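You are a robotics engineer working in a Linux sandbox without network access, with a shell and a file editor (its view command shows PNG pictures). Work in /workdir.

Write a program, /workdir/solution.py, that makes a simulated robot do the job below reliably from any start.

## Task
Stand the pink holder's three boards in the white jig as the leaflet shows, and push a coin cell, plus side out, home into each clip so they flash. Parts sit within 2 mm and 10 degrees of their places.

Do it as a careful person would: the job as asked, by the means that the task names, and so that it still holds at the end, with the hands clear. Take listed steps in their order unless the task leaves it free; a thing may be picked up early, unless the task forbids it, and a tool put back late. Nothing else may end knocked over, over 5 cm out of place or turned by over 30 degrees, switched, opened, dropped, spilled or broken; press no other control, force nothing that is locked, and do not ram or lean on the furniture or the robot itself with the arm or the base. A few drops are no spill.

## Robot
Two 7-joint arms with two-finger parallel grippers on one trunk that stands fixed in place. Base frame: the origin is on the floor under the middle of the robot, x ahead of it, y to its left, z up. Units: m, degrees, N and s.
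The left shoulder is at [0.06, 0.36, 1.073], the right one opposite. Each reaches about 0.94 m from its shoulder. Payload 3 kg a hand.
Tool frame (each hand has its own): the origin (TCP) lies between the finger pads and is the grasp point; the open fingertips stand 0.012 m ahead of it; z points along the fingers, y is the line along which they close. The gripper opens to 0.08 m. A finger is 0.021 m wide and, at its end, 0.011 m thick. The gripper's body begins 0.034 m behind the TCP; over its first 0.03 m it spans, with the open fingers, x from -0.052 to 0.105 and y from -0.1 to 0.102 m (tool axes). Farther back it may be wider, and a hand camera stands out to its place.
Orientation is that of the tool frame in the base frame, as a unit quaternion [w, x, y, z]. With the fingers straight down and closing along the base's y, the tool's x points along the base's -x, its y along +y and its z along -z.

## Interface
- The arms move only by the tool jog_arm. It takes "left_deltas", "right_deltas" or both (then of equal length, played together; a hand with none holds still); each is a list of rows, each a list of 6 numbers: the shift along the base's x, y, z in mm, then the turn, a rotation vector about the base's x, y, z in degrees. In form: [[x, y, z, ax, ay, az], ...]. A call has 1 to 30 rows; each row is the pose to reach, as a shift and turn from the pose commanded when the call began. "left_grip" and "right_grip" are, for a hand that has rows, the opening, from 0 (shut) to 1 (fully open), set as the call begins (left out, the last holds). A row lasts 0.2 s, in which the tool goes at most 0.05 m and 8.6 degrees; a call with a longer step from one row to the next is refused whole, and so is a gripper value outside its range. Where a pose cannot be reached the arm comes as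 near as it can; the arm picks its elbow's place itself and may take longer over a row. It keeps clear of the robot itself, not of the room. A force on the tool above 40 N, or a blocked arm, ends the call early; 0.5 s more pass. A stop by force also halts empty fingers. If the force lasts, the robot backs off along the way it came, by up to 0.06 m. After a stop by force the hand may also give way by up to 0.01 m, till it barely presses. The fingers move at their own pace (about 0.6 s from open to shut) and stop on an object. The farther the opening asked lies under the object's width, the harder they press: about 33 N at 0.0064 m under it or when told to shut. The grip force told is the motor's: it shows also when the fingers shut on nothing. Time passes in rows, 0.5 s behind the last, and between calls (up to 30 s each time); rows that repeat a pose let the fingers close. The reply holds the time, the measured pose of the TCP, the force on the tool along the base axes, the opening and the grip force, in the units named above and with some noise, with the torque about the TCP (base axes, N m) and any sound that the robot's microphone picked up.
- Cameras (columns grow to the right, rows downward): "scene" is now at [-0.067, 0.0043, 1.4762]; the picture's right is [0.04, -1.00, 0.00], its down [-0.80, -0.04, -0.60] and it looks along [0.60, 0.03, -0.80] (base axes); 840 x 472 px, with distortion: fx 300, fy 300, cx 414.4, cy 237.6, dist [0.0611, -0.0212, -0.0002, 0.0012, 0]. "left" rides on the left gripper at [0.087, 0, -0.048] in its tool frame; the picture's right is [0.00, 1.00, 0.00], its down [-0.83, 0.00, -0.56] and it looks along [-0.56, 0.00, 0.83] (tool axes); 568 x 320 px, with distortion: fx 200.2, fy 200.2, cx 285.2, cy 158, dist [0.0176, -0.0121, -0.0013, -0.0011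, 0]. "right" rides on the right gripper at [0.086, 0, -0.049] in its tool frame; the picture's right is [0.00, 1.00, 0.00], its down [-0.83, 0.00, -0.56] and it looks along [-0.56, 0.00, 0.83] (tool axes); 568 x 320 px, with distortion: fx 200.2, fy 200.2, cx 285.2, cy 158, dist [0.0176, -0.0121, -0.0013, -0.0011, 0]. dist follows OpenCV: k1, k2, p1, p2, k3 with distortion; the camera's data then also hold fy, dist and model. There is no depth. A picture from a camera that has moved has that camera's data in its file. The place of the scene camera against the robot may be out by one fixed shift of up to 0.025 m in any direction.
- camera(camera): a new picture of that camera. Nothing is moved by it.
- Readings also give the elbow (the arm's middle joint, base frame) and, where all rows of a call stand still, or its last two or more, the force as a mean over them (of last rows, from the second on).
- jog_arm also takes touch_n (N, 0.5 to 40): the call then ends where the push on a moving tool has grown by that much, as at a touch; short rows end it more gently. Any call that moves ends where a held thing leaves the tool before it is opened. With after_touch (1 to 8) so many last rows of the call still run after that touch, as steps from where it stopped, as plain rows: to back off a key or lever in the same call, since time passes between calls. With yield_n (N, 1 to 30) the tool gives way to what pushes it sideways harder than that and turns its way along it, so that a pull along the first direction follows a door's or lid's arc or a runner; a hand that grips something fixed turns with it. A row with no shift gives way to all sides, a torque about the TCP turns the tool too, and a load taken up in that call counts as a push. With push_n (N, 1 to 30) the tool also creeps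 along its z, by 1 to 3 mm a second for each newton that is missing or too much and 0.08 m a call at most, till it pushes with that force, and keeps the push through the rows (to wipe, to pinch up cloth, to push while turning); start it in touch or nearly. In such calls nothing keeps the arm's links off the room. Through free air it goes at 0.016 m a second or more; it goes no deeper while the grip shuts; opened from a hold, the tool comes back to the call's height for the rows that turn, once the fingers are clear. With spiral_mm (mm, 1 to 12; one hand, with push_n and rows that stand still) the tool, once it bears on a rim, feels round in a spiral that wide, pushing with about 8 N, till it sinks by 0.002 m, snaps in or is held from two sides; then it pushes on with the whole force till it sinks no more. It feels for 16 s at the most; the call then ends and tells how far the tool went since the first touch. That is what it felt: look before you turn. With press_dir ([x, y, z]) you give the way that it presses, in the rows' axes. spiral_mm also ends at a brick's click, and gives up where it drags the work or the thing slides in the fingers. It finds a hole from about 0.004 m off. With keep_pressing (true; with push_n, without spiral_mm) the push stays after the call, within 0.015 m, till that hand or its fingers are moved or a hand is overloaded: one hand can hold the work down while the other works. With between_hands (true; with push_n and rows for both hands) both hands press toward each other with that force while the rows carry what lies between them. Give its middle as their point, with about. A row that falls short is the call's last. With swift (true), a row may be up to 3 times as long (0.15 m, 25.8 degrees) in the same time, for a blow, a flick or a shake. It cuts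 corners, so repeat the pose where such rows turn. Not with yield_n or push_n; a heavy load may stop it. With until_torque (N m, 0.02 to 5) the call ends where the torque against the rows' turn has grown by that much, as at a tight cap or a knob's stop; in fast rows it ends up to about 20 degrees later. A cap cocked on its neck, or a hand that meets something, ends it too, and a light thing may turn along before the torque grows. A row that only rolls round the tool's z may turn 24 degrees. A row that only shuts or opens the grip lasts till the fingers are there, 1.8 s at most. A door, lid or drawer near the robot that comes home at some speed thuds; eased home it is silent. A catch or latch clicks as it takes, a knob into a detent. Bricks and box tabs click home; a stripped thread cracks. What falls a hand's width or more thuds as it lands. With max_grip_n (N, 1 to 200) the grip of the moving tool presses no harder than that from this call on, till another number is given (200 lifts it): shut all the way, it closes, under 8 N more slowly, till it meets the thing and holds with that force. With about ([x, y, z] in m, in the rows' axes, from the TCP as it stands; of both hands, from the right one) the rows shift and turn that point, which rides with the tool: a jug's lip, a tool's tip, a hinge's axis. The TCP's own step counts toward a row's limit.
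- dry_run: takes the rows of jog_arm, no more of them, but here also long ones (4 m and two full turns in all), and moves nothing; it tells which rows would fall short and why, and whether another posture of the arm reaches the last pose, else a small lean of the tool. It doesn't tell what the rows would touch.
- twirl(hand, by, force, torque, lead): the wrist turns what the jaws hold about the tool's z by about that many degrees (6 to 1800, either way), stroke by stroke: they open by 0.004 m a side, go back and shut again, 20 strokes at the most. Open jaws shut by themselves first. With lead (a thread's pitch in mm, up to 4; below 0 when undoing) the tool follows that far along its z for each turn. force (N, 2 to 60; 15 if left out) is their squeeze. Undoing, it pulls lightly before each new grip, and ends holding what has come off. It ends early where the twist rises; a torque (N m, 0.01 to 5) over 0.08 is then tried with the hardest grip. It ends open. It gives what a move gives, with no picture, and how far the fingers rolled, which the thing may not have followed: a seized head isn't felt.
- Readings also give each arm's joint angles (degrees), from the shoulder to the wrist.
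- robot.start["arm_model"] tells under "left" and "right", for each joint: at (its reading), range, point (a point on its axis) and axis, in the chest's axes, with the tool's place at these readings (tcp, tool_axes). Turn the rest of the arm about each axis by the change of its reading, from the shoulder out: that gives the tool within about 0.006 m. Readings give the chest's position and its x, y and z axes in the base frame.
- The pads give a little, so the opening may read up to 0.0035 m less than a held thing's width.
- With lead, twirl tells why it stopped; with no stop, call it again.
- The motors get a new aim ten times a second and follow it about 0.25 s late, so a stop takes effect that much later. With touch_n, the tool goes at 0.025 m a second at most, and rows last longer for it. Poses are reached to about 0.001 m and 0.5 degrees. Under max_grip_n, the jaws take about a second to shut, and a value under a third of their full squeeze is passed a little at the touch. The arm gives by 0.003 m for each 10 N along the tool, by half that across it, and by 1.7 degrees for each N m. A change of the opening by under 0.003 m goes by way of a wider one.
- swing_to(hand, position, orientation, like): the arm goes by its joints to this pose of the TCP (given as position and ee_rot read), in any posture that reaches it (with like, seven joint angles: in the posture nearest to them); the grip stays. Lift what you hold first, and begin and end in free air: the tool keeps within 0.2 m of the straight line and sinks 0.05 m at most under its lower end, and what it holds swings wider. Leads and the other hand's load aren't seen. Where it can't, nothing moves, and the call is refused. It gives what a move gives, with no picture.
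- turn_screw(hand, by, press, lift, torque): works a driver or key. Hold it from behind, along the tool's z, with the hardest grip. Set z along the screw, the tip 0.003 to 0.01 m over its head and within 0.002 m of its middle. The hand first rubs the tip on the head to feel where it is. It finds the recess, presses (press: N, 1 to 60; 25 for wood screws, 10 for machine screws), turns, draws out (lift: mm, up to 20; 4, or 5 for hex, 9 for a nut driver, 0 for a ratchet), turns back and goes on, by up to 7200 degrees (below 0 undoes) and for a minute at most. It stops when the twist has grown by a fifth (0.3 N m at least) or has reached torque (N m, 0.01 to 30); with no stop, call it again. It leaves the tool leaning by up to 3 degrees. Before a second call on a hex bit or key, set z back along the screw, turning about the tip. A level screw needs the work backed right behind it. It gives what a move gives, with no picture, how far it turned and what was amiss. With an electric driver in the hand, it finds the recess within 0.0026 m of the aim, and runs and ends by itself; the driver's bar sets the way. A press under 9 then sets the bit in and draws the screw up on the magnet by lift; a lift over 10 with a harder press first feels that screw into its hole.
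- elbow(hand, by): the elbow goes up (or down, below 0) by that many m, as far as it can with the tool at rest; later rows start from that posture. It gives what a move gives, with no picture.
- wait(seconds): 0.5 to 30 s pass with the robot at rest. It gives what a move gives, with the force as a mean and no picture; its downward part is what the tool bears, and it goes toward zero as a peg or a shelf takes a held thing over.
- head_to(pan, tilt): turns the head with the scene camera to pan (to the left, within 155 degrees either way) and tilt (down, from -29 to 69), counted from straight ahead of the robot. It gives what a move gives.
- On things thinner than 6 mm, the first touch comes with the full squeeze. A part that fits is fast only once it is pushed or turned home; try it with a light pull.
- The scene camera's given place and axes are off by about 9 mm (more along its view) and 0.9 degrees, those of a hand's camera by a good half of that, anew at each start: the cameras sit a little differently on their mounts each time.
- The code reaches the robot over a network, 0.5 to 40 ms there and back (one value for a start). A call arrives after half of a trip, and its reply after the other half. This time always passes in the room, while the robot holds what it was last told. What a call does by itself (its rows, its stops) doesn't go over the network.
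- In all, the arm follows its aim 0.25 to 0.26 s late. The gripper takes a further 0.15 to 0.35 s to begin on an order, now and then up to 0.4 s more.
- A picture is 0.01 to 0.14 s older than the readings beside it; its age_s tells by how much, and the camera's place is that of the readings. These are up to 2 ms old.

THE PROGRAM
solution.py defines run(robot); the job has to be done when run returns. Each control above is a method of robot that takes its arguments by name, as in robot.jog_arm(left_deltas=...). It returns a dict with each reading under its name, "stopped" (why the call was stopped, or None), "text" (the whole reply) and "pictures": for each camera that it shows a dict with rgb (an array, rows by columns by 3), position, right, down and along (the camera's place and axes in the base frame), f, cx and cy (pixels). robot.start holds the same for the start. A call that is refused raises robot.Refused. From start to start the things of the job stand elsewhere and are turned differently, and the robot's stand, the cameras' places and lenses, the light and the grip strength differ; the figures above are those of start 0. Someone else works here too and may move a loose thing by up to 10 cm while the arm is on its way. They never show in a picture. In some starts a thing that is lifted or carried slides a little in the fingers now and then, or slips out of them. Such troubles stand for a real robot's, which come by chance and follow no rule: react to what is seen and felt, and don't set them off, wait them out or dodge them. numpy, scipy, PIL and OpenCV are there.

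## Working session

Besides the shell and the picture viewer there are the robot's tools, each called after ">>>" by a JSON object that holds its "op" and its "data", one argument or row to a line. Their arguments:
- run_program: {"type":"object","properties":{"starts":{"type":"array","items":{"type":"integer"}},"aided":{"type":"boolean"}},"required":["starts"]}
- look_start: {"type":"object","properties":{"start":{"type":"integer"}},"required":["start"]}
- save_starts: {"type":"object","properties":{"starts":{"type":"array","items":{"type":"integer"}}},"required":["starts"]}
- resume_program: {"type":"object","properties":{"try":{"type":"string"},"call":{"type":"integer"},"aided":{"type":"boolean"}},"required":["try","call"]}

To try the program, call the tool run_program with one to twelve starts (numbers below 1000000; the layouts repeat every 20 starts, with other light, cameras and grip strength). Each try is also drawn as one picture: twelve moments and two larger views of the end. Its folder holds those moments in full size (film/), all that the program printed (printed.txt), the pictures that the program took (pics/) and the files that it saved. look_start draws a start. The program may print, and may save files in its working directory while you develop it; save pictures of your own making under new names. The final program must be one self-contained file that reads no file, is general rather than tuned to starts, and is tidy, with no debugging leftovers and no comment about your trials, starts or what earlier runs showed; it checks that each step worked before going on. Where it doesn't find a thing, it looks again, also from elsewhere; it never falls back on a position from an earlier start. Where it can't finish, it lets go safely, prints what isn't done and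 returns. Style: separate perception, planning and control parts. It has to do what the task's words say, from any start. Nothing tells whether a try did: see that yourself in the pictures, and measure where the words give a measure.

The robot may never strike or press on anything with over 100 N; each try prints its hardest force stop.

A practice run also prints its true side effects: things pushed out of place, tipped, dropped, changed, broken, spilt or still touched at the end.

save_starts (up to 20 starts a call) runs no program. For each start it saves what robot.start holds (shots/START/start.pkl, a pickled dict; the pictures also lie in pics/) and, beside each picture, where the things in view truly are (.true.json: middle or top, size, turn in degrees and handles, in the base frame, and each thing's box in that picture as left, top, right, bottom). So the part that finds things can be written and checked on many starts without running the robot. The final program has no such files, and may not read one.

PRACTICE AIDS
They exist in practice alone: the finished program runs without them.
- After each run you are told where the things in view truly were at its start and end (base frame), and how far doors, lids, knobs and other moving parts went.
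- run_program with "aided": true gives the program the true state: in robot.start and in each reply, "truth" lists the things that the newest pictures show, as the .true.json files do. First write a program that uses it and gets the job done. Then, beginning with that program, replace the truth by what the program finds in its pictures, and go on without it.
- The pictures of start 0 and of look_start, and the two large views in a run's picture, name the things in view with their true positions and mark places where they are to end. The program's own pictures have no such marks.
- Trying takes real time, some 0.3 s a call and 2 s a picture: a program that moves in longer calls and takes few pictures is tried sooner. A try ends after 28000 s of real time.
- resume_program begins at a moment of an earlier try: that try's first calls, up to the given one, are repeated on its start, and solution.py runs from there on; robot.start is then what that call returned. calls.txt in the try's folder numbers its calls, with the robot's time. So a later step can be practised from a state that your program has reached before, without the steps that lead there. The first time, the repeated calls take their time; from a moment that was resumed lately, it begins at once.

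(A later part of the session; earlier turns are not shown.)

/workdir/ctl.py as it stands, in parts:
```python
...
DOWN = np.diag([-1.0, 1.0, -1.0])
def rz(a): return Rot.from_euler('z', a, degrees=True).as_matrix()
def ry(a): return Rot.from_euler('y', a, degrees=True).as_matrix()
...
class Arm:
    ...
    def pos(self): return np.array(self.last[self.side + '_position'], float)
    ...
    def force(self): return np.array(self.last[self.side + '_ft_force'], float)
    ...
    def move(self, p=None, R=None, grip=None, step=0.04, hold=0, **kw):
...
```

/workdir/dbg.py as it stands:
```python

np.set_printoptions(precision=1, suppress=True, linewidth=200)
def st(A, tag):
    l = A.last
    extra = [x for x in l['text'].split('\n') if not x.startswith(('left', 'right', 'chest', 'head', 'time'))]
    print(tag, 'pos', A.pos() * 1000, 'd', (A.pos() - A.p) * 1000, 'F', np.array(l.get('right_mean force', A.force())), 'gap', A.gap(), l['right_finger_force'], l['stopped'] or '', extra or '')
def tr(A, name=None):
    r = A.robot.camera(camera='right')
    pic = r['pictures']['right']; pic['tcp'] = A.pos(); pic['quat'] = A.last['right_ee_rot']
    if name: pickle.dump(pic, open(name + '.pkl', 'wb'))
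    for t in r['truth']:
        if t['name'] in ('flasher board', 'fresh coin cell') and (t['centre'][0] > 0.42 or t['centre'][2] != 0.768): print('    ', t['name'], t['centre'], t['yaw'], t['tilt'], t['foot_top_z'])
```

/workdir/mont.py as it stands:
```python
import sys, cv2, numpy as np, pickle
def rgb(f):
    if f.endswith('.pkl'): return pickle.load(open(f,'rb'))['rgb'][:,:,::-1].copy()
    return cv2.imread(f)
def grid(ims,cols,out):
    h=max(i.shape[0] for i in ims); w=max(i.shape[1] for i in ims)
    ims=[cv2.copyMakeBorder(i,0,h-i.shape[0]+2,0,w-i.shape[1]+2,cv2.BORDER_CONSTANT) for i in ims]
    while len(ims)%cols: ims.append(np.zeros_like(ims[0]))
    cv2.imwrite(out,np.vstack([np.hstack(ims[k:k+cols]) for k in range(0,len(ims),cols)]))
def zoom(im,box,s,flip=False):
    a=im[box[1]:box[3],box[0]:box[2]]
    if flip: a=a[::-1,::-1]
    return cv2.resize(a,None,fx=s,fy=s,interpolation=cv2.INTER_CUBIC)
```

View /workdir/tmp/a.png

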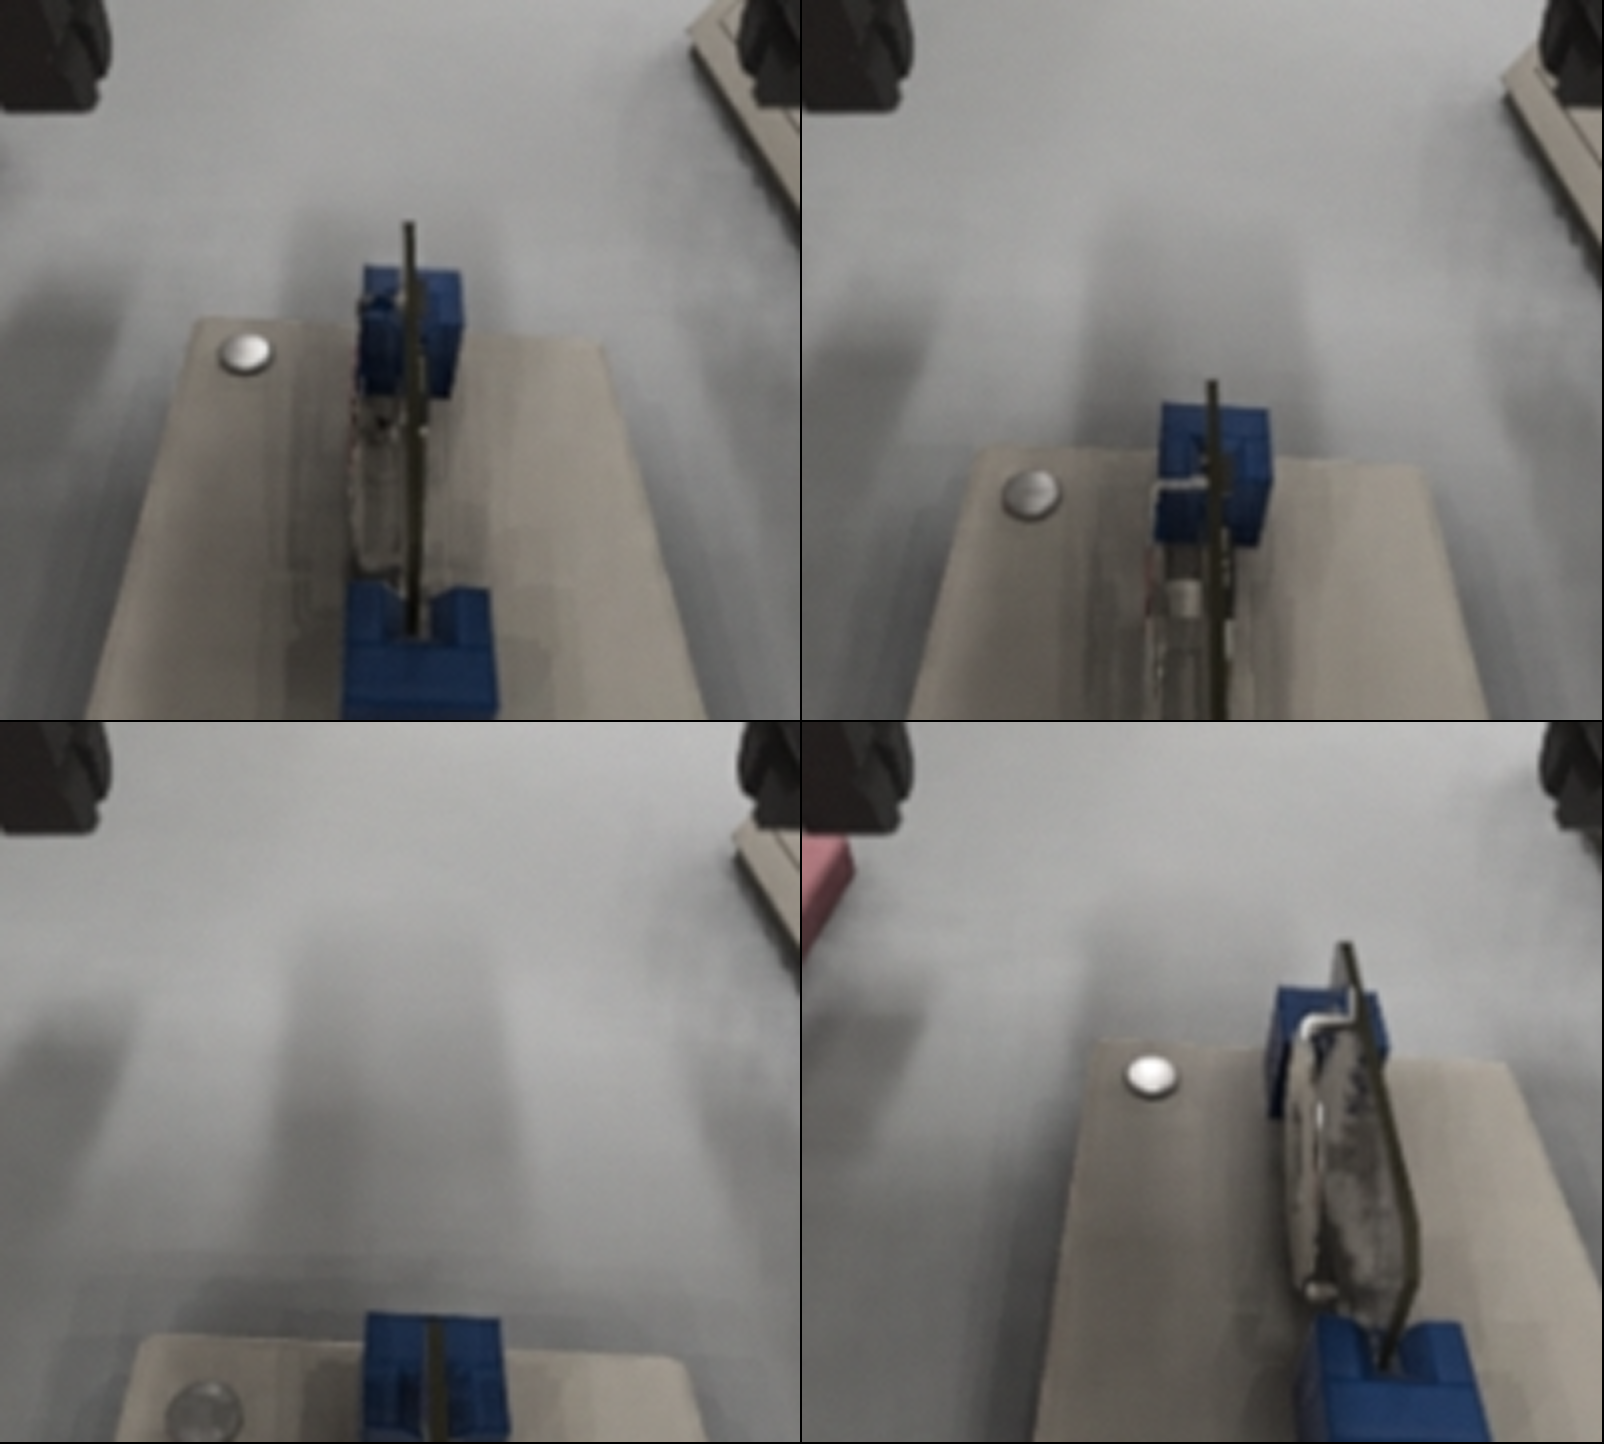

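```bash
cd /workdir; python3 -c "
from mont import *
grid([zoom(rgb('runs/015_start0/front.pkl'),(200,130,500,220),5,True), zoom(rgb('runs/004_start0/front.pkl'),(200,140,350,230),8,True)],1,'tmp/a.png')"; cat runs/014_start0/calls.txt | tail -40 | cut -c1-200
```

```text
84 134.5 s jog_arm
85 135.8 s jog_arm
86 137.3 s jog_arm
87 138.2 s jog_arm
88 141.6 s jog_arm
89 143.1 s jog_arm
90 144.6 s jog_arm
91 145.9 s jog_arm
92 146.6 s jog_arm
93 148.5 s jog_arm
94 149.6 s jog_arm
95 151.2 s jog_arm
96 153.3 s jog_arm
97 154.6 s jog_arm
98 155.9 s jog_arm
99 157.2 s jog_arm
100 157.9 s jog_arm
101 158.8 s jog_arm
102 158.8 s camera
103 159.5 s jog_arm
104 161.0 s jog_arm
105 164.8 s jog_arm
106 167.7 s jog_arm
107 170.6 s jog_arm
108 171.4 s jog_arm
109 173.0 s jog_arm
110 173.7 s jog_arm
111 173.7 s camera
112 174.6 s jog_arm
113 176.7 s jog_arm
114 193.8 s jog_arm
115 194.5 s jog_arm
116 195.2 s jog_arm
117 195.2 s camera
118 196.1 s jog_arm
119 197.6 s jog_arm
120 198.7 s jog_arm
121 199.4 s jog_arm
122 200.2 s jog_arm
123 200.2 s camera
```

View /workdir/tmp/a.png

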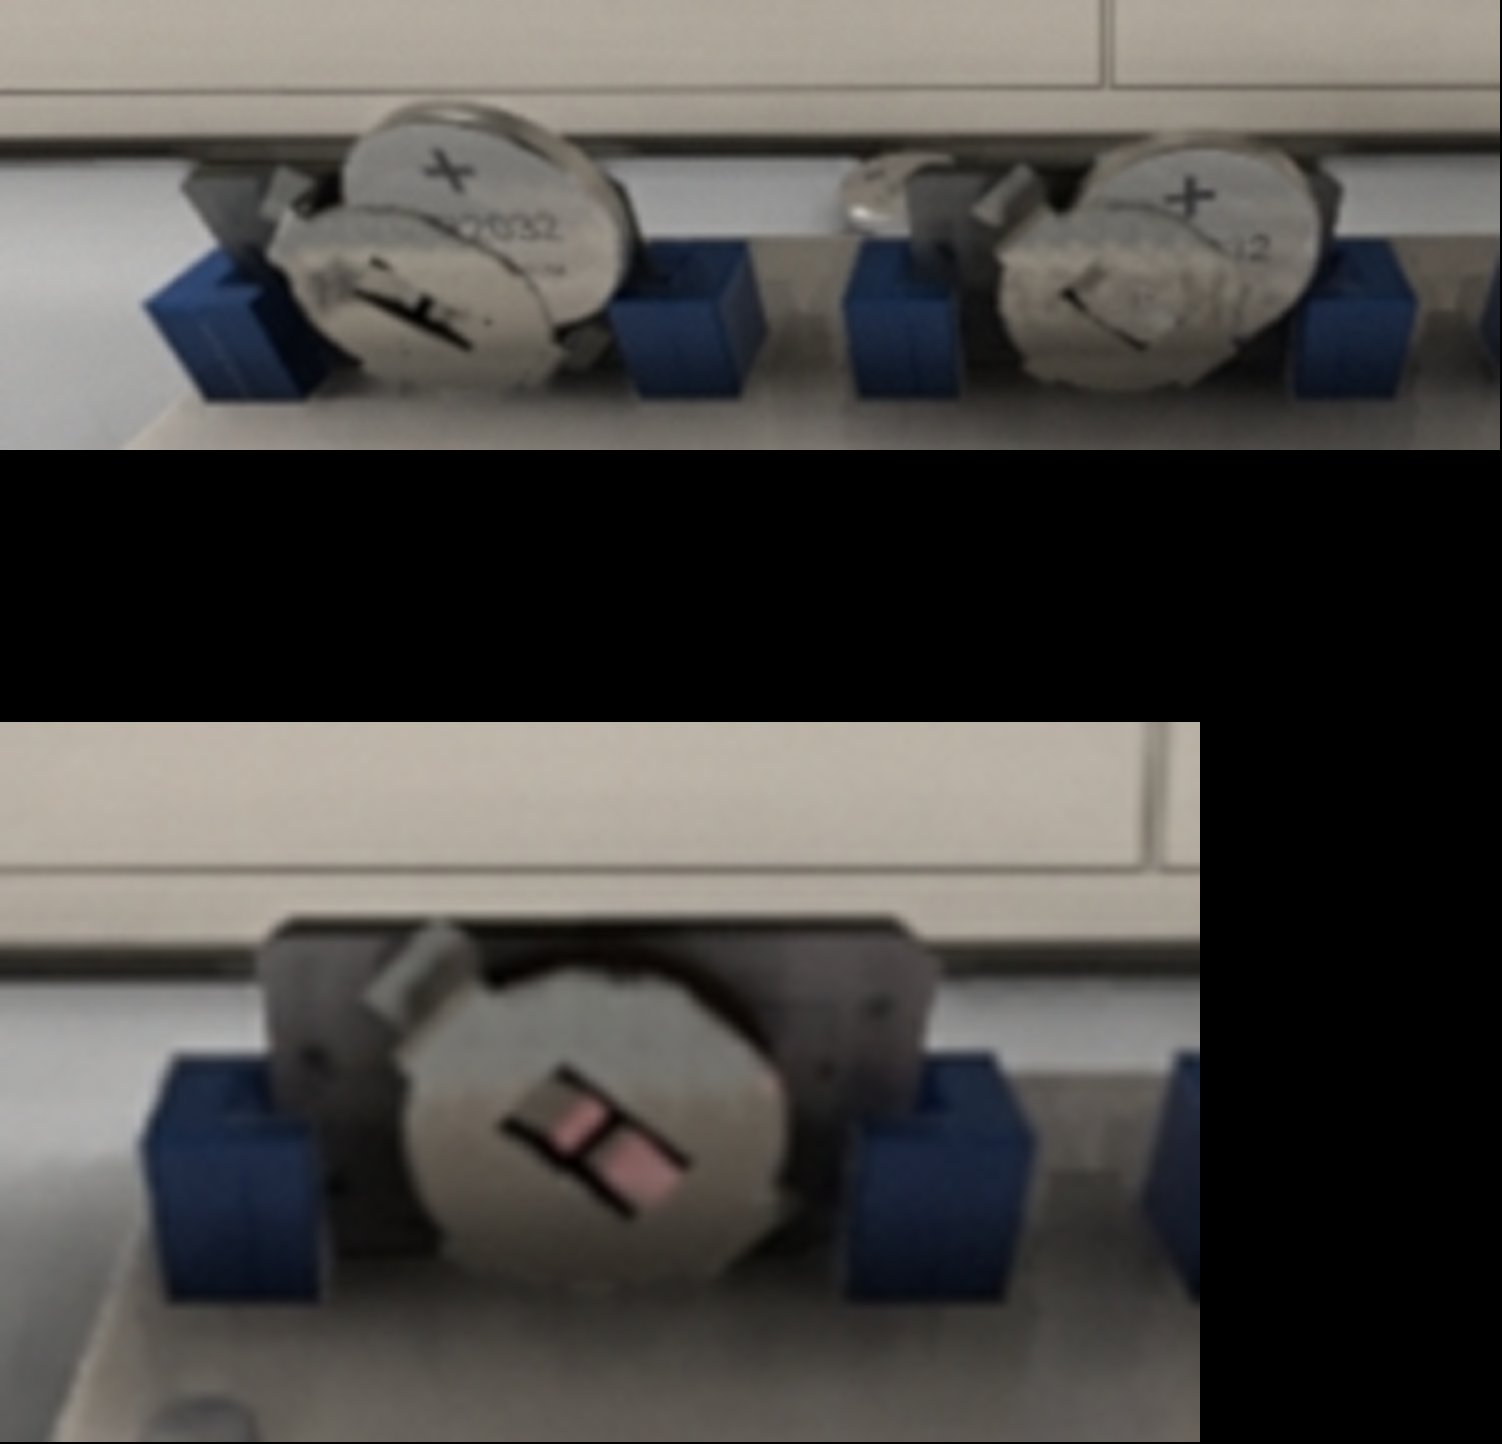

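```bash
cd /workdir; cat ctl.py dbg.py > solution.py; cat >> solution.py <<'EOF'
def run(robot):
    A = Arm(robot, 'right')
    R90 = rz(90) @ DOWN
    T = ry(-5); u = np.array([0, -1., 0]); v = T @ [0, 0, 1.]; n = T @ [-1., 0, 0]; R = T @ R90
    a = np.radians(47); d = u * np.cos(a) + v * np.sin(a); e = -u * np.sin(a) + v * np.cos(a)
    B = np.array([d, e, n])
    C = np.array([504.8, 15, 776.3]) + 0.4 * u
    def pu(s): return (C + d * (s + 10) + n * (2.05 + 0.12 * max(0, 10 - s)) + u * 9 + v * 12) / 1000
    def rep(tag): print(tag, 'sen', B @ ((A.pos() - pu(0)) * 1000), 'F', B @ np.array(A.last.get('right_mean force', A.force())), [x for x in A.last['text'].split('\n') if not x.startswith(('left', 'right', 'chest', 'head', 'time', 'stops'))] or '')
    rep('begin'); tr(A, 'a')
    A.move(A.p + d * 0.006, step=0.005, hold=1); rep('back')
    A.move(A.p + v * 0.025); tr(A, 'b')
EOF
```

```text
(no output)
```

>>> {"op": "resume_program", "data": {
  "try": "014_start0",
  "call": 113,
  "aided": true
}}

```text
start 0: the program ran to its end; ended at 179 s after 4 calls; force stops 1, the hardest at 42 N; side effects: none; picture: runs/017_start0/film.png
truly, at the start (base frame, m): flasher board middle [0.41, -0.02, 0.768], turned 0.0 degrees; fresh coin cell middle [0.41, 0.13, 0.768], turned -90.0 degrees; flasher board middle [0.41, -0.06, 0.768], turned -180.0 degrees; fresh coin cell middle [0.41, 0.085, 0.768], turned -90.0 degrees; flasher board middle [0.41, -0.1, 0.768], turned 0.0 degrees; fresh coin cell middle [0.41, 0.04, 0.768], turned -90.0 degrees; leaflet middle [0.671, 0.015, 0.883], turned -90.0 degrees; strip of 14 circuit boards middle [0.822, 0.264, 0.753], turned -93.0 degrees; strip of 13 circuit boards middle [0.816, 0.333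, 0.777], turned 74.0 degrees; strip of 11 circuit boards middle [0.795, 0.368, 0.774], turned 87.0 degrees; strip of 13 circuit boards middle [0.837, 0.304, 0.765], turned -94.0 degrees; strip of 13 circuit boards middle [0.835, 0.293, 0.759], turned 88.0 degrees; strip of 14 circuit boards middle [0.829, 0.34, 0.766], turned -91.0 degrees; strip of 14 circuit boards middle [0.843, 0.3, 0.753], turned -92.0 degrees; strip of 14 circuit boards middle [0.84, 0.335, 0.759], turned 91.0 degrees; strip of 14 circuit boards middle [0.821, 0.369, 0.762], turned 94.0 degrees
truly, at the end (base frame, m): flasher board middle [0.503, 0.071, 0.776], turned -90.0 degrees; fresh coin cell middle [0.502, 0.064, 0.783], turned -91.0 degrees; flasher board middle [0.503, 0.015, 0.776], turned -90.0 degrees; fresh coin cell middle [0.502, 0.01, 0.781], turned -91.0 degrees; flasher board middle [0.557, 0.008, 0.753], turned -4.0 degrees; fresh coin cell middle [0.563, 0.044, 0.752], turned -25.0 degrees; leaflet middle [0.671, 0.015, 0.883], turned -90.0 degrees; plug charger middle [0.615, 0.585, 0.762], turned 105.0 degrees; parts tray middle [0.86, -0.06, 0.767], turned 87.0 degrees; strip of 14 circuit boards middle [0.822, 0.264, 0.753], turned -93.0 degrees
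begin sen [ 8.2 -0.4 -1.1] F [ 0.3  0.2 -0.3] 
     flasher board [0.503, 0.071, 0.776] -90.0 95 [0.766, 0.787]
     fresh coin cell [0.502, 0.064, 0.783] -91.0 97 [0.773, 0.793]
     flasher board [0.503, 0.015, 0.776] -90.0 95 [0.766, 0.787]
     fresh coin cell [0.502, 0.01, 0.781] -91.0 96 [0.77, 0.791]
     flasher board [0.557, 0.008, 0.753] -4.0 0 [0.75, 0.756]
     fresh coin cell [0.563, 0.044, 0.752] -25.0 0 [0.75, 0.753]
back sen [14.6 -0.3 -1.1] F [-0.3 -1.2  0.4] 
     flasher board [0.503, 0.071, 0.776] -90.0 95 [0.766, 0.787]
     fresh coin cell [0.502, 0.064, 0.783] -91.0 97 [0.773, 0.793]
     flasher board [0.503, 0.015, 0.776] -90.0 95 [0.766, 0.787]
     fresh coin cell [0.502, 0.01, 0.781] -91.0 96 [0.77, 0.791]
     flasher board [0.557, 0.008, 0.753] -4.0 0 [0.75, 0.756]
     fresh coin cell [0.563, 0.044, 0.752] -25.0 0 [0.75, 0.753]
```

```bash
cd /workdir; cat ctl.py dbg.py > solution.py; cat >> solution.py <<'EOF'
def run(robot):
    A = Arm(robot, 'right')
    R90 = rz(90) @ DOWN
    T = ry(-5); u = np.array([0, -1., 0]); v = T @ [0, 0, 1.]; n = T @ [-1., 0, 0]; R = T @ R90
    a = np.radians(47); d = u * np.cos(a) + v * np.sin(a); e = -u * np.sin(a) + v * np.cos(a)
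    B = np.array([d, e, n])
    C = np.array([504.8, 15, 776.3]) + 0.4 * u
    def pu(s): return (C + d * (s + 10) + n * (2.05 + 0.12 * max(0, 10 - s)) + u * 9 + v * 12) / 1000
    def rep(tag): print(tag, 'sen', B @ ((A.pos() - pu(0)) * 1000), 'F', B @ np.array(A.last.get('right_mean force', A.force())), [x for x in A.last['text'].split('\n') if not x.startswith(('left', 'right', 'chest', 'head', 'time', 'stops'))] or '')
    rep('begin'); tr(A, 'a')
    p0 = A.p.copy(); p1 = pu(8.2) - n * 0.0011
    for k in range(1, 11):
        A.move(p0 + (p1 - p0) * k / 10, hold=2); rep('k%d' % k); tr(A, 'k%d' % k)
EOF
```

```text
(no output)
```

>>> {"op": "resume_program", "data": {
  "try": "014_start0",
  "call": 112,
  "aided": true
}}

```text
start 0: the program ran to its end; ended at 186 s after 21 calls; force stops 1, the hardest at 42 N; side effects: none; picture: runs/018_start0/film.png
truly, at the start (base frame, m): flasher board middle [0.41, -0.02, 0.768], turned 0.0 degrees; fresh coin cell middle [0.41, 0.13, 0.768], turned -90.0 degrees; flasher board middle [0.41, -0.06, 0.768], turned -180.0 degrees; fresh coin cell middle [0.41, 0.085, 0.768], turned -90.0 degrees; flasher board middle [0.41, -0.1, 0.768], turned 0.0 degrees; fresh coin cell middle [0.41, 0.04, 0.768], turned -90.0 degrees; leaflet middle [0.671, 0.015, 0.883], turned -90.0 degrees; strip of 14 circuit boards middle [0.822, 0.264, 0.753], turned -93.0 degrees; strip of 13 circuit boards middle [0.816, 0.333, 0.777], turned 74.0 degrees; strip of 11 circuit boards middle [0.795, 0.368, 0.774], turned 87.0 degrees; strip of 13 circuit boards middle [0.837, 0.304, 0.765], turned -94.0 degrees; strip of 13 circuit boards middle [0.835, 0.293, 0.759], turned 88.0 degrees; strip of 14 circuit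 boards middle [0.829, 0.34, 0.766], turned -91.0 degrees; strip of 14 circuit boards middle [0.843, 0.3, 0.753], turned -92.0 degrees; strip of 14 circuit boards middle [0.84, 0.335, 0.759], turned 91.0 degrees; strip of 14 circuit boards middle [0.821, 0.369, 0.762], turned 94.0 degrees
truly, at the end (base frame, m): flasher board middle [0.503, 0.071, 0.776], turned -90.0 degrees; fresh coin cell middle [0.502, 0.064, 0.783], turned -91.0 degrees; flasher board middle [0.503, 0.015, 0.776], turned -90.0 degrees; fresh coin cell middle [0.502, 0.01, 0.78], turned -91.0 degrees; flasher board middle [0.551, 0.026, 0.753], turned -118.0 degrees; fresh coin cell middle [0.541, 0.024, 0.752], turned -123.0 degrees; leaflet middle [0.671, 0.015, 0.883], turned -90.0 degrees; plug charger middle [0.615, 0.585, 0.762], turned 105.0 degrees; parts tray middle [0.86, -0.06, 0.767], turned 87.0 degrees; strip of 14 circuit boards middle [0.822, 0.264, 0.753], turned -93.0 degrees
coin cell [0.502, 0.064, 0.783] -91.0 97 [0.773, 0.793]
     flasher board [0.503, 0.016, 0.776] -90.0 97 [0.766, 0.787]
     fresh coin cell [0.501, 0.01, 0.781] -92.0 99 [0.77, 0.791]
     flasher board [0.504, 0.019, 0.799] -88.0 96 [0.78, 0.817]
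     fresh coin cell [0.503, 0.009, 0.8] -90.0 97 [0.787, 0.814]
k6 sen [16.2  5.7 -2.1] F [ 0.9  0.5 -0.4] 
     flasher board [0.503, 0.071, 0.776] -90.0 95 [0.766, 0.787]
     fresh coin cell [0.502, 0.064, 0.783] -91.0 97 [0.773, 0.793]
     flasher board [0.503, 0.015, 0.776] -90.0 98 [0.765, 0.787]
     fresh coin cell [0.501, 0.01, 0.78] -92.0 100 [0.77, 0.791]
     flasher board [0.504, 0.02, 0.798] -88.0 96 [0.779, 0.818]
     fresh coin cell [0.502, 0.01, 0.799] -90.0 96 [0.785, 0.813]
k7 sen [14.9  4.2 -2.4] F [ 0.4  0.  -1.8] 
     flasher board [0.503, 0.071, 0.776] -90.0 95 [0.766, 0.787]
     fresh coin cell [0.502, 0.064, 0.783] -91.0 97 [0.773, 0.793]
     flasher board [0.503, 0.015, 0.776] -90.0 95 [0.766, 0.787]
     fresh coin cell [0.502, 0.01, 0.781] -91.0 96 [0.77, 0.791]
     flasher board [0.506, 0.02, 0.798] -90.0 98 [0.778, 0.818]
     fresh coin cell [0.504, 0.01, 0.798] -94.0 98 [0.784, 0.812]
k8 sen [13.6  3.9 -2.4] F [ 1.8  0.9 -3.9] 
     flasher board [0.503, 0.071, 0.776] -90.0 95 [0.766, 0.787]
     fresh coin cell [0.502, 0.064, 0.783] -91.0 97 [0.773, 0.793]
     flasher board [0.503, 0.015, 0.776] -90.0 95 [0.766, 0.787]
     fresh coin cell [0.502, 0.01, 0.781] -91.0 96 [0.77, 0.791]
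     flasher board [0.507, 0.02, 0.797] -89.0 99 [0.777, 0.817]
     fresh coin cell [0.504, 0.011, 0.796] -93.0 99 [0.782, 0.81]
k9 sen [12.6  2.7 -2.6] F [ 3.2  1.6 -3.2] 
     flasher board [0.503, 0.071, 0.776] -90.0 95 [0.766, 0.787]
     fresh coin cell [0.502, 0.064, 0.783] -91.0 97 [0.773, 0.793]
     flasher board [0.503, 0.015, 0.776] -90.0 95 [0.765, 0.787]
     fresh coin cell [0.502, 0.01, 0.78] -91.0 96 [0.77, 0.791]
     flasher board [0.508, 0.02, 0.797] -92.0 100 [0.777, 0.817]
     fresh coin cell [0.505, 0.011, 0.795] -96.0 99 [0.782, 0.809]
k10 sen [ 8.5  0.6 -1.3] F [ 0.3  0.2 -0.1] 
     flasher board [0.503, 0.071, 0.776] -90.0 95 [0.766, 0.787]
     fresh coin cell [0.502, 0.064, 0.783] -91.0 97 [0.773, 0.793]
     flasher board [0.503, 0.015, 0.776] -90.0 95 [0.766, 0.787]
     fresh coin cell [0.502, 0.01, 0.78] -91.0 96 [0.77, 0.791]
     flasher board [0.551, 0.026, 0.753] -118.0 180 [0.75, 0.756]
     fresh coin cell [0.541, 0.024, 0.752] -123.0 177 [0.75, 0.754]
```

```bash
cd /workdir; cut -c1-150 runs/018_start0/printed.txt | grep -v "0.071\|0.064"
```

```text
begin sen [26.8 12.6 -4.3] F [-0.4 -1.   0.4] 
     flasher board [0.503, 0.015, 0.776] -90.0 95 [0.766, 0.787]
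     fresh coin cell [0.502, 0.01, 0.781] -91.0 96 [0.77, 0.792]
     flasher board [0.505, 0.014, 0.8] -89.0 94 [0.787, 0.813]
     fresh coin cell [0.503, 0.006, 0.807] -91.0 96 [0.796, 0.817]
k1 sen [24.8 12.1 -3.9] F [-0.2 -0.5  0. ] 
     flasher board [0.503, 0.015, 0.776] -90.0 97 [0.766, 0.787]
     fresh coin cell [0.502, 0.01, 0.781] -92.0 98 [0.77, 0.791]
     flasher board [0.504, 0.014, 0.799] -89.0 94 [0.786, 0.812]
     fresh coin cell [0.503, 0.006, 0.805] -91.0 96 [0.794, 0.815]
k2 sen [23.8 11.2 -3.7] F [ 1.5  1.  -0.3] 
     flasher board [0.503, 0.015, 0.776] -90.0 97 [0.766, 0.787]
     fresh coin cell [0.501, 0.01, 0.781] -92.0 99 [0.77, 0.791]
     flasher board [0.504, 0.015, 0.798] -89.0 95 [0.784, 0.811]
     fresh coin cell [0.503, 0.007, 0.803] -90.0 96 [0.792, 0.815]
k3 sen [21.9  9.1 -2.8] F [0.6 0.5 0.2] 
     flasher board [0.503, 0.016, 0.776] -90.0 96 [0.766, 0.787]
     fresh coin cell [0.502, 0.01, 0.781] -92.0 98 [0.77, 0.791]
     flasher board [0.504, 0.017, 0.799] -89.0 96 [0.782, 0.815]
     fresh coin cell [0.503, 0.008, 0.802] -90.0 97 [0.789, 0.815]
k4 sen [19.9  8.7 -2.7] F [ 0.7  0.9 -0.3] 
     flasher board [0.503, 0.015, 0.776] -90.0 97 [0.766, 0.787]
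     fresh coin cell [0.502, 0.01, 0.781] -92.0 98 [0.77, 0.791]
     flasher board [0.504, 0.019, 0.799] -88.0 96 [0.781, 0.816]
     fresh coin cell [0.503, 0.009, 0.801] -90.0 97 [0.788, 0.815]
k5 sen [18.4  7.3 -2.8] F [0.3 0.4 0.1] 
     flasher board [0.503, 0.016, 0.776] -90.0 97 [0.766, 0.787]
     fresh coin cell [0.501, 0.01, 0.781] -92.0 99 [0.77, 0.791]
     flasher board [0.504, 0.019, 0.799] -88.0 96 [0.78, 0.817]
     fresh coin cell [0.503, 0.009, 0.8] -90.0 97 [0.787, 0.814]
k6 sen [16.2  5.7 -2.1] F [ 0.9  0.5 -0.4] 
     flasher board [0.503, 0.015, 0.776] -90.0 98 [0.765, 0.787]
     fresh coin cell [0.501, 0.01, 0.78] -92.0 100 [0.77, 0.791]
     flasher board [0.504, 0.02, 0.798] -88.0 96 [0.779, 0.818]
     fresh coin cell [0.502, 0.01, 0.799] -90.0 96 [0.785, 0.813]
k7 sen [14.9  4.2 -2.4] F [ 0.4  0.  -1.8] 
     flasher board [0.503, 0.015, 0.776] -90.0 95 [0.766, 0.787]
     fresh coin cell [0.502, 0.01, 0.781] -91.0 96 [0.77, 0.791]
     flasher board [0.506, 0.02, 0.798] -90.0 98 [0.778, 0.818]
     fresh coin cell [0.504, 0.01, 0.798] -94.0 98 [0.784, 0.812]
k8 sen [13.6  3.9 -2.4] F [ 1.8  0.9 -3.9] 
     flasher board [0.503, 0.015, 0.776] -90.0 95 [0.766, 0.787]
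     fresh coin cell [0.502, 0.01, 0.781] -91.0 96 [0.77, 0.791]
     flasher board [0.507, 0.02, 0.797] -89.0 99 [0.777, 0.817]
     fresh coin cell [0.504, 0.011, 0.796] -93.0 99 [0.782, 0.81]
k9 sen [12.6  2.7 -2.6] F [ 3.2  1.6 -3.2] 
     flasher board [0.503, 0.015, 0.776] -90.0 95 [0.765, 0.787]
     fresh coin cell [0.502, 0.01, 0.78] -91.0 96 [0.77, 0.791]
     flasher board [0.508, 0.02, 0.797] -92.0 100 [0.777, 0.817]
     fresh coin cell [0.505, 0.011, 0.795] -96.0 99 [0.782, 0.809]
k10 sen [ 8.5  0.6 -1.3] F [ 0.3  0.2 -0.1] 
     flasher board [0.503, 0.015, 0.776] -90.0 95 [0.766, 0.787]
     fresh coin cell [0.502, 0.01, 0.78] -91.0 96 [0.77, 0.791]
     flasher board [0.551, 0.026, 0.753] -118.0 180 [0.75, 0.756]
     fresh coin cell [0.541, 0.024, 0.752] -123.0 177 [0.75, 0.754]
```

```bash
cd /workdir; cat ctl.py dbg.py > solution.py; cat >> solution.py <<'EOF'
def tr2(A):
    r = A.robot.camera(camera='right')
    print('     ', [(t['name'][:3], [int(round(x*1000)) for x in t['centre']], t['yaw'], t['tilt'], int(round(1000*(t['foot_top_z'][1]-t['foot_top_z'][0])))) for t in r['truth'] if t['name'] in ('flasher board', 'fresh coin cell') and t['centre'][1] < 0.04])
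def run(robot):
    A = Arm(robot, 'right')
    R90 = rz(90) @ DOWN
    T = ry(-5); u = np.array([0, -1., 0]); v = T @ [0, 0, 1.]; n = T @ [-1., 0, 0]; R = T @ R90
    a = np.radians(47); d = u * np.cos(a) + v * np.sin(a); e = -u * np.sin(a) + v * np.cos(a)
    B = np.array([d, e, n])
    C = np.array([504.8, 15, 776.3]) + 0.4 * u
    def pu(s): return (C + d * (s + 10) + n * (2.05 + 0.12 * max(0, 10 - s)) + u * 9 + v * 12) / 1000
    def rep(tag): print(tag, 'sen', B @ ((A.pos() - pu(0)) * 1000), 'F', B @ np.array(A.last.get('right_mean force', A.force())), [x for x in A.last['text'].split('\n') if not x.startswith(('left', 'right', 'chest', 'head', 'time', 'stops'))] or '')
    rep('begin'); tr2(A)
    p0 = A.p.copy(); p1 = pu(0) + B.T @ [0.0268, 0.0126, -0.0043]
    for k in [0.3, 0.4, 0.5, 0.55, 0.6, 0.65, 0.7, 0.75, 0.8, 0.85, 0.9, 0.95, 1.0]:
        A.move(p0 + (p1 - p0) * k, step=0.002, hold=2); rep('k%.2f' % k); tr2(A)
EOF
```

```text
(no output)
```

>>> {"op": "resume_program", "data": {
  "try": "014_start0",
  "call": 111,
  "aided": true
}}

```text
start 0: the program ran to its end; ended at 193 s after 27 calls; force stops 1, the hardest at 42 N; side effects: try cell3 is still touched; picture: runs/019_start0/film.png
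truly, at the start (base frame, m): flasher board middle [0.41, -0.02, 0.768], turned 0.0 degrees; fresh coin cell middle [0.41, 0.13, 0.768], turned -90.0 degrees; flasher board middle [0.41, -0.06, 0.768], turned -180.0 degrees; fresh coin cell middle [0.41, 0.085, 0.768], turned -90.0 degrees; flasher board middle [0.41, -0.1, 0.768], turned 0.0 degrees; fresh coin cell middle [0.41, 0.04, 0.768], turned -90.0 degrees; leaflet middle [0.671, 0.015, 0.883], turned -90.0 degrees; strip of 14 circuit boards middle [0.822, 0.264, 0.753], turned -93.0 degrees; strip of 13 circuit boards middle [0.816, 0.333, 0.777], turned 74.0 degrees; strip of 11 circuit boards middle [0.795, 0.368, 0.774], turned 87.0 degrees; strip of 13 circuit boards middle [0.837, 0.304, 0.765], turned -94.0 degrees; strip of 13 circuit boards middle [0.835, 0.293, 0.759], turned 88.0 degrees; strip of 14 circuit boards middle [0.829, 0.34, 0.766], turned -91.0 degrees; strip of 14 circuit boards middle [0.843, 0.3, 0.753], turned -92.0 degrees; strip of 14 circuit boards middle [0.84, 0.335, 0.759], turned 91.0 degrees; strip of 14 circuit boards middle [0.821, 0.369, 0.762], turned 94.0 degrees
truly, at the end (base frame, m): flasher board middle [0.503, 0.071, 0.776], turned -90.0 degrees; fresh coin cell middle [0.502, 0.064, 0.783], turned -91.0 degrees; flasher board middle [0.503, 0.016, 0.776], turned -90.0 degrees; fresh coin cell middle [0.501, 0.008, 0.783], turned -92.0 degrees; flasher board middle [0.505, 0.014, 0.802], turned -89.0 degrees; fresh coin cell middle [0.504, 0.006, 0.808], turned -91.0 degrees; leaflet middle [0.671, 0.015, 0.883], turned -90.0 degrees; plug charger middle [0.615, 0.585, 0.762], turned 105.0 degrees; parts tray middle [0.86, -0.06, 0.767], turned 87.0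 degrees; strip of 14 circuit boards middle [0.822, 0.264, 0.753], turned -93.0 degrees
4, 810], -91.0, 95, 22)]
k0.40 sen [52.5 -9.3 -2.3] F [ 0.3  0.1 -0.2] 
      [('fla', [503, 16, 776], -90.0, 95, 21), ('fla', [503, -20, 804], -89.0, 94, 27), ('fre', [501, -28, 810], -91.0, 95, 22)]
k0.50 sen [48.4 -5.4 -2. ] F [-0.   0.1  0.2] 
      [('fla', [503, 16, 776], -90.0, 95, 21), ('fla', [502, -14, 804], -89.0, 94, 27), ('fre', [501, -22, 810], -91.0, 95, 22)]
k0.55 sen [46.6 -3.6 -2.7] F [-0.   0.4 -0.1] 
      [('fla', [503, 16, 776], -90.0, 95, 21), ('fre', [502, 8, 783], -90.0, 96, 21), ('fla', [503, -12, 804], -89.0, 94, 26), ('fre', [502, -20, 810], -91.0, 95, 22)]
k0.60 sen [43.8 -1.4 -3. ] F [-0.3  0.1  0.3] 
      [('fla', [503, 16, 776], -90.0, 95, 21), ('fre', [502, 8, 783], -90.0, 96, 21), ('fla', [503, -8, 803], -89.0, 94, 27), ('fre', [502, -16, 809], -91.0, 95, 22)]
k0.65 sen [42.3  0.5 -2.9] F [-0.2  0.   0.2] 
      [('fla', [503, 16, 776], -90.0, 95, 21), ('fre', [502, 8, 783], -90.0, 96, 21), ('fla', [503, -6, 803], -89.0, 94, 27), ('fre', [502, -14, 809], -91.0, 95, 22)]
k0.70 sen [40.5  2.2 -3.5] F [-0.1 -0.3 -0.2] 
      [('fla', [503, 16, 776], -90.0, 95, 21), ('fre', [502, 8, 783], -90.0, 96, 21), ('fla', [504, -3, 804], -89.0, 94, 27), ('fre', [502, -11, 809], -91.0, 95, 21)]
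k0.75 sen [38.3  3.5 -3.3] F [-0.1  0.   0.2] 
      [('fla', [503, 16, 776], -90.0, 95, 21), ('fre', [502, 8, 783], -90.0, 96, 21), ('fla', [504, -1, 803], -89.0, 94, 27), ('fre', [502, -9, 809], -91.0, 95, 22)]
k0.80 sen [35.8  6.1 -4.3] F [ 0.2  0.2 -0.2] 
      [('fla', [503, 16, 776], -90.0, 95, 21), ('fre', [502, 8, 783], -90.0, 96, 21), ('fla', [505, 3, 803], -89.0, 94, 26), ('fre', [503, -5, 809], -91.0, 95, 22)]
k0.85 sen [34.4  7.9 -4.3] F [0.2 0.2 0.1] 
      [('fla', [503, 16, 776], -90.0, 95, 21), ('fre', [502, 8, 783], -90.0, 96, 21), ('fla', [505, 5, 803], -89.0, 94, 26), ('fre', [503, -3, 809], -91.0, 95, 22)]
k0.90 sen [32.4  9.6 -4.4] F [0.  0.2 0. ] 
      [('fla', [503, 16, 776], -90.0, 95, 21), ('fre', [501, 8, 783], -91.0, 97, 21), ('fla', [505, 8, 802], -89.0, 94, 27), ('fre', [503, 0, 808], -91.0, 95, 22)]
k0.95 sen [29.4 12.1 -4.3] F [ 0.  -0.  -0.1] 
      [('fla', [503, 16, 776], -90.0, 95, 21), ('fre', [501, 8, 783], -92.0, 97, 20), ('fla', [505, 12, 802], -89.0, 94, 27), ('fre', [503, 4, 808], -91.0, 95, 22)]
k1.00 sen [27.5 13.9 -4.7] F [-0.   0.3 -0.1] 
      [('fla', [503, 16, 776], -90.0, 95, 21), ('fre', [501, 8, 783], -92.0, 97, 20), ('fla', [505, 14, 802], -89.0, 94, 26), ('fre', [504, 6, 808], -91.0, 95, 22)]
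```

```bash
cd /workdir; cat >> dbg.py <<'EOF'
def tr2(A, lo=-1, hi=1):
    r = A.robot.camera(camera='right')
    print('     ', [(t['name'][:3], [int(round(x*1000)) for x in t['centre']], t['yaw'], t['tilt'], int(round(1000*(t['foot_top_z'][1]-t['foot_top_z'][0])))) for t in r['truth'] if t['name'] in ('flasher board', 'fresh coin cell') and lo < t['centre'][1] < hi and t['centre'][0] > 0.45])
def extra(A): return [x for x in A.last['text'].split('\n') if not x.startswith(('left', 'right', 'chest', 'head', 'time', 'stops'))] or ''
R90 = rz(90) @ DOWN
EOF
cat ctl.py dbg.py > solution.py; cat >> solution.py <<'EOF'
def run(robot):
    A = Arm(robot, 'right')
    T = ry(-5); u = np.array([0, -1., 0]); v = T @ [0, 0, 1.]; n = T @ [-1., 0, 0]; R = T @ R90
    C = np.array([504.8, 71.2, 776.3]) + 0.4 * u
    a = np.radians(47); d = u * np.cos(a) + v * np.sin(a); e = -u * np.sin(a) + v * np.cos(a)
    def at(s, off, ee=0.7): return (C + d * s + e * ee + n * (2.05 + off) + v * 17) / 1000
    A.p = at(12, -0.5); A.R = R
    B = np.array([d, e, n])
    def rep(tag): print(tag, 'sen', B @ ((A.pos() - at(0, 0, 0)) * 1000), 'F', B @ np.array(A.last.get('right_mean force', A.force())), extra(A))
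    for ee in [1.2, 1.9, 2.6, 3.3]:
        off = 0.2
        A.move(at(13, off, ee), hold=1); rep('e %.1f start' % ee)
        for s in (9, 7, 5, 3.5):
            A.move(at(s, off + (9.5 - s) * 0.15, ee), step=0.001, hold=3); rep('    s%.1f' % s)
        tr2(A)
        if B[0] @ (A.pos() - at(0, 0, 0)) * 1000 < 7.5: break
        for s in (9, 10.5, 12, 14):
            A.move(at(s, off, ee), step=0.001, hold=3); rep('    back s%.1f' % s)
        tr2(A)
EOF
```

```text
(no output)
```

>>> {"op": "resume_program", "data": {
  "try": "006_start0",
  "call": 97,
  "aided": true
}}

```text
start 0: the program ran to its end; ended at 168 s after 44 calls; force stops 0; side effects: try cell1 is still touched; picture: runs/020_start0/film.png
truly, at the start (base frame, m): flasher board middle [0.41, -0.02, 0.768], turned 0.0 degrees; fresh coin cell middle [0.41, 0.13, 0.768], turned -90.0 degrees; flasher board middle [0.41, -0.06, 0.768], turned -180.0 degrees; fresh coin cell middle [0.41, 0.085, 0.768], turned -90.0 degrees; flasher board middle [0.41, -0.1, 0.768], turned 0.0 degrees; fresh coin cell middle [0.41, 0.04, 0.768], turned -90.0 degrees; leaflet middle [0.671, 0.015, 0.883], turned -90.0 degrees; strip of 14 circuit boards middle [0.822, 0.264, 0.753], turned -93.0 degrees; strip of 13 circuit boards middle [0.816, 0.333, 0.777], turned 74.0 degrees; strip of 11 circuit boards middle [0.795, 0.368, 0.774], turned 87.0 degrees; strip of 13 circuit boards middle [0.837, 0.304, 0.765], turned -94.0 degrees; strip of 13 circuit boards middle [0.835, 0.293, 0.759], turned 88.0 degrees; strip of 14 circuit boards middle [0.829, 0.34, 0.766], turned -91.0 degrees; strip of 14 circuit boards middle [0.843, 0.3, 0.753], turned -92.0 degrees; strip of 14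 circuit boards middle [0.84, 0.335, 0.759], turned 91.0 degrees; strip of 14 circuit boards middle [0.821, 0.369, 0.762], turned 94.0 degrees
truly, at the end (base frame, m): flasher board middle [0.503, 0.069, 0.78], turned -89.0 degrees; fresh coin cell middle [0.501, 0.064, 0.79], turned -90.0 degrees; fresh coin cell middle [0.41, 0.085, 0.768], turned -90.0 degrees; flasher board middle [0.41, -0.1, 0.768], turned 0.0 degrees; fresh coin cell middle [0.41, 0.04, 0.768], turned -90.0 degrees; leaflet middle [0.671, 0.015, 0.883], turned -90.0 degrees; plug charger middle [0.615, 0.585, 0.762], turned 105.0 degrees; strip of 14 circuit boards middle [0.822, 0.264, 0.753], turned -93.0 degrees; strip of 13 circuit boards middle [0.835, 0.293, 0.759], turned 88.0 degrees; strip of 13 circuit boards middle [0.837, 0.304, 0.765], turned -94.0 degrees; strip of 13 circuit boards middle [0.816, 0.333, 0.777], turned 74.0 degrees; strip of 14 circuit boards middle [0.843, 0.3, 0.753], turned -92.0 degrees; strip of 11 circuit boards middle [0.795, 0.368, 0.774], turned 87.0 degrees; strip of 14 circuit boards middle [0.829, 0.34, 0.766], turned -91.0 degrees; strip of 14 circuit boards middle [0.84, 0.335, 0.759], turned 91.0 degrees; strip of 15 circuit boards middle [0.842, 0.342, 0.753], turned -89.0 degrees
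0.2  0.  -0.4] 
    s9.0 sen [9.4 1.4 0.5] F [ 2.3 -0.5 -0.7] 
    s7.0 sen [9.  1.3 0.4] F [ 6.5  0.5 -0. ] 
    s5.0 sen [8.8 1.5 0.3] F [10.8  0.5  1. ] 
    s3.5 sen [8.8 1.7 0.1] F [14.8  0.4  1. ] 
      [('fla', [503, 72, 776], -90.0, 95, 21), ('fre', [502, 66, 784], -90.0, 95, 20)]
    back s9.0 sen [9.4 1.7 0.4] F [ 1.3 -0.4 -0.7] 
    back s10.5 sen [10.9  1.2  0.1] F [-0.2  0.2 -0.1] 
    back s12.0 sen [11.9  1.6  0.2] F [-1.   1.2  0. ] 
    back s14.0 sen [13.8  2.3  0.6] F [-1.6  1.5 -1.3] 
      [('fla', [503, 70, 780], -89.0, 95, 24), ('fre', [501, 63, 789], -90.0, 95, 21)]
e 1.9 start sen [12.6  1.9  0.3] F [ 0.4 -0.2 -1.2] 
    s9.0 sen [9.9 1.7 0.2] F [ 2.5 -1.1 -0.9] 
    s7.0 sen [8.9 1.5 0.3] F [ 5.5 -1.5 -0.4] 
    s5.0 sen [8.6 1.5 0.3] F [10.  -1.8 -1.2] 
    s3.5 sen [8.5 1.5 0.3] F [13.9 -2.  -0.4] 
      [('fla', [503, 72, 776], -90.0, 95, 21), ('fre', [502, 66, 784], -90.0, 95, 20)]
    back s9.0 sen [9.3 1.4 0.2] F [ 1.3 -0.5 -0.6] 
    back s10.5 sen [10.   2.1  0.1] F [ 0.5 -0.7  0.2] 
    back s12.0 sen [11.7  2.6  0.7] F [ 0.3  0.2 -1.8] 
    back s14.0 sen [14.   2.3  0.4] F [-1.4  1.6 -0.2] 
      [('fla', [503, 70, 780], -89.0, 95, 25), ('fre', [501, 63, 789], -90.0, 96, 20)]
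e 2.6 start sen [13.4  2.7  0.8] F [ 0.5 -0.3 -0.2] 
    s9.0 sen [9.6 3.1 0.5] F [ 0.4 -0.5 -0.7] 
    s7.0 sen [8.8 3.2 0.3] F [6.1 0.8 0.5] 
    s5.0 sen [8.5 3.2 0.4] F [ 9.6  0.1 -0.5] 
    s3.5 sen [8.4 3.2 0.5] F [13.5  0.3 -0. ] 
      [('fla', [503, 72, 776], -90.0, 95, 21), ('fre', [502, 67, 785], -90.0, 95, 20)]
    back s9.0 sen [9.1 3.2 0.4] F [ 1.6 -0.1 -0.6] 
    back s10.5 sen [10.9  3.   0.3] F [-0.1  0.2 -0.1] 
    back s12.0 sen [12.3  3.2  0.1] F [-0.9  1.   0.1] 
    back s14.0 sen [13.9  3.6  0.3] F [-0.7  2.   0.3] 
      [('fla', [503, 69, 780], -89.0, 95, 25), ('fre', [501, 64, 790], -90.0, 95, 20)]
e 3.3 start sen [13.   2.7  0.2] F [ 0.   0.3 -0.1] 
    s9.0 sen [9.7 3.1 0.5] F [ 1.8 -0.7 -0.8] 
    s7.0 sen [8.8 3.2 0.4] F [ 5.1 -1.9 -2.4] 
    s5.0 sen [8.5 3.3 0.4] F [ 9.4 -1.9 -1. ] 
    s3.5 sen [8.1 3.6 0.4] F [15.4 -1.2  0.2] 
      [('fla', [503, 72, 776], -90.0, 95, 21), ('fre', [502, 67, 785], -90.0, 95, 20)]
    back s9.0 sen [9.1 3.2 0.5] F [ 0.8 -0.9 -1.5] 
    back s10.5 sen [11.   3.8  0.7] F [-0.4  0.1 -2.1] 
    back s12.0 sen [12.3  3.8  0.5] F [-1.3  1.  -0.6] 
    back s14.0 sen [14.2  4.   0.2] F [-0.9  1.6  0.3] 
      [('fla', [503, 69, 780], -89.0, 95, 26), ('fre', [501, 64, 790], -90.0, 96, 20)]
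```

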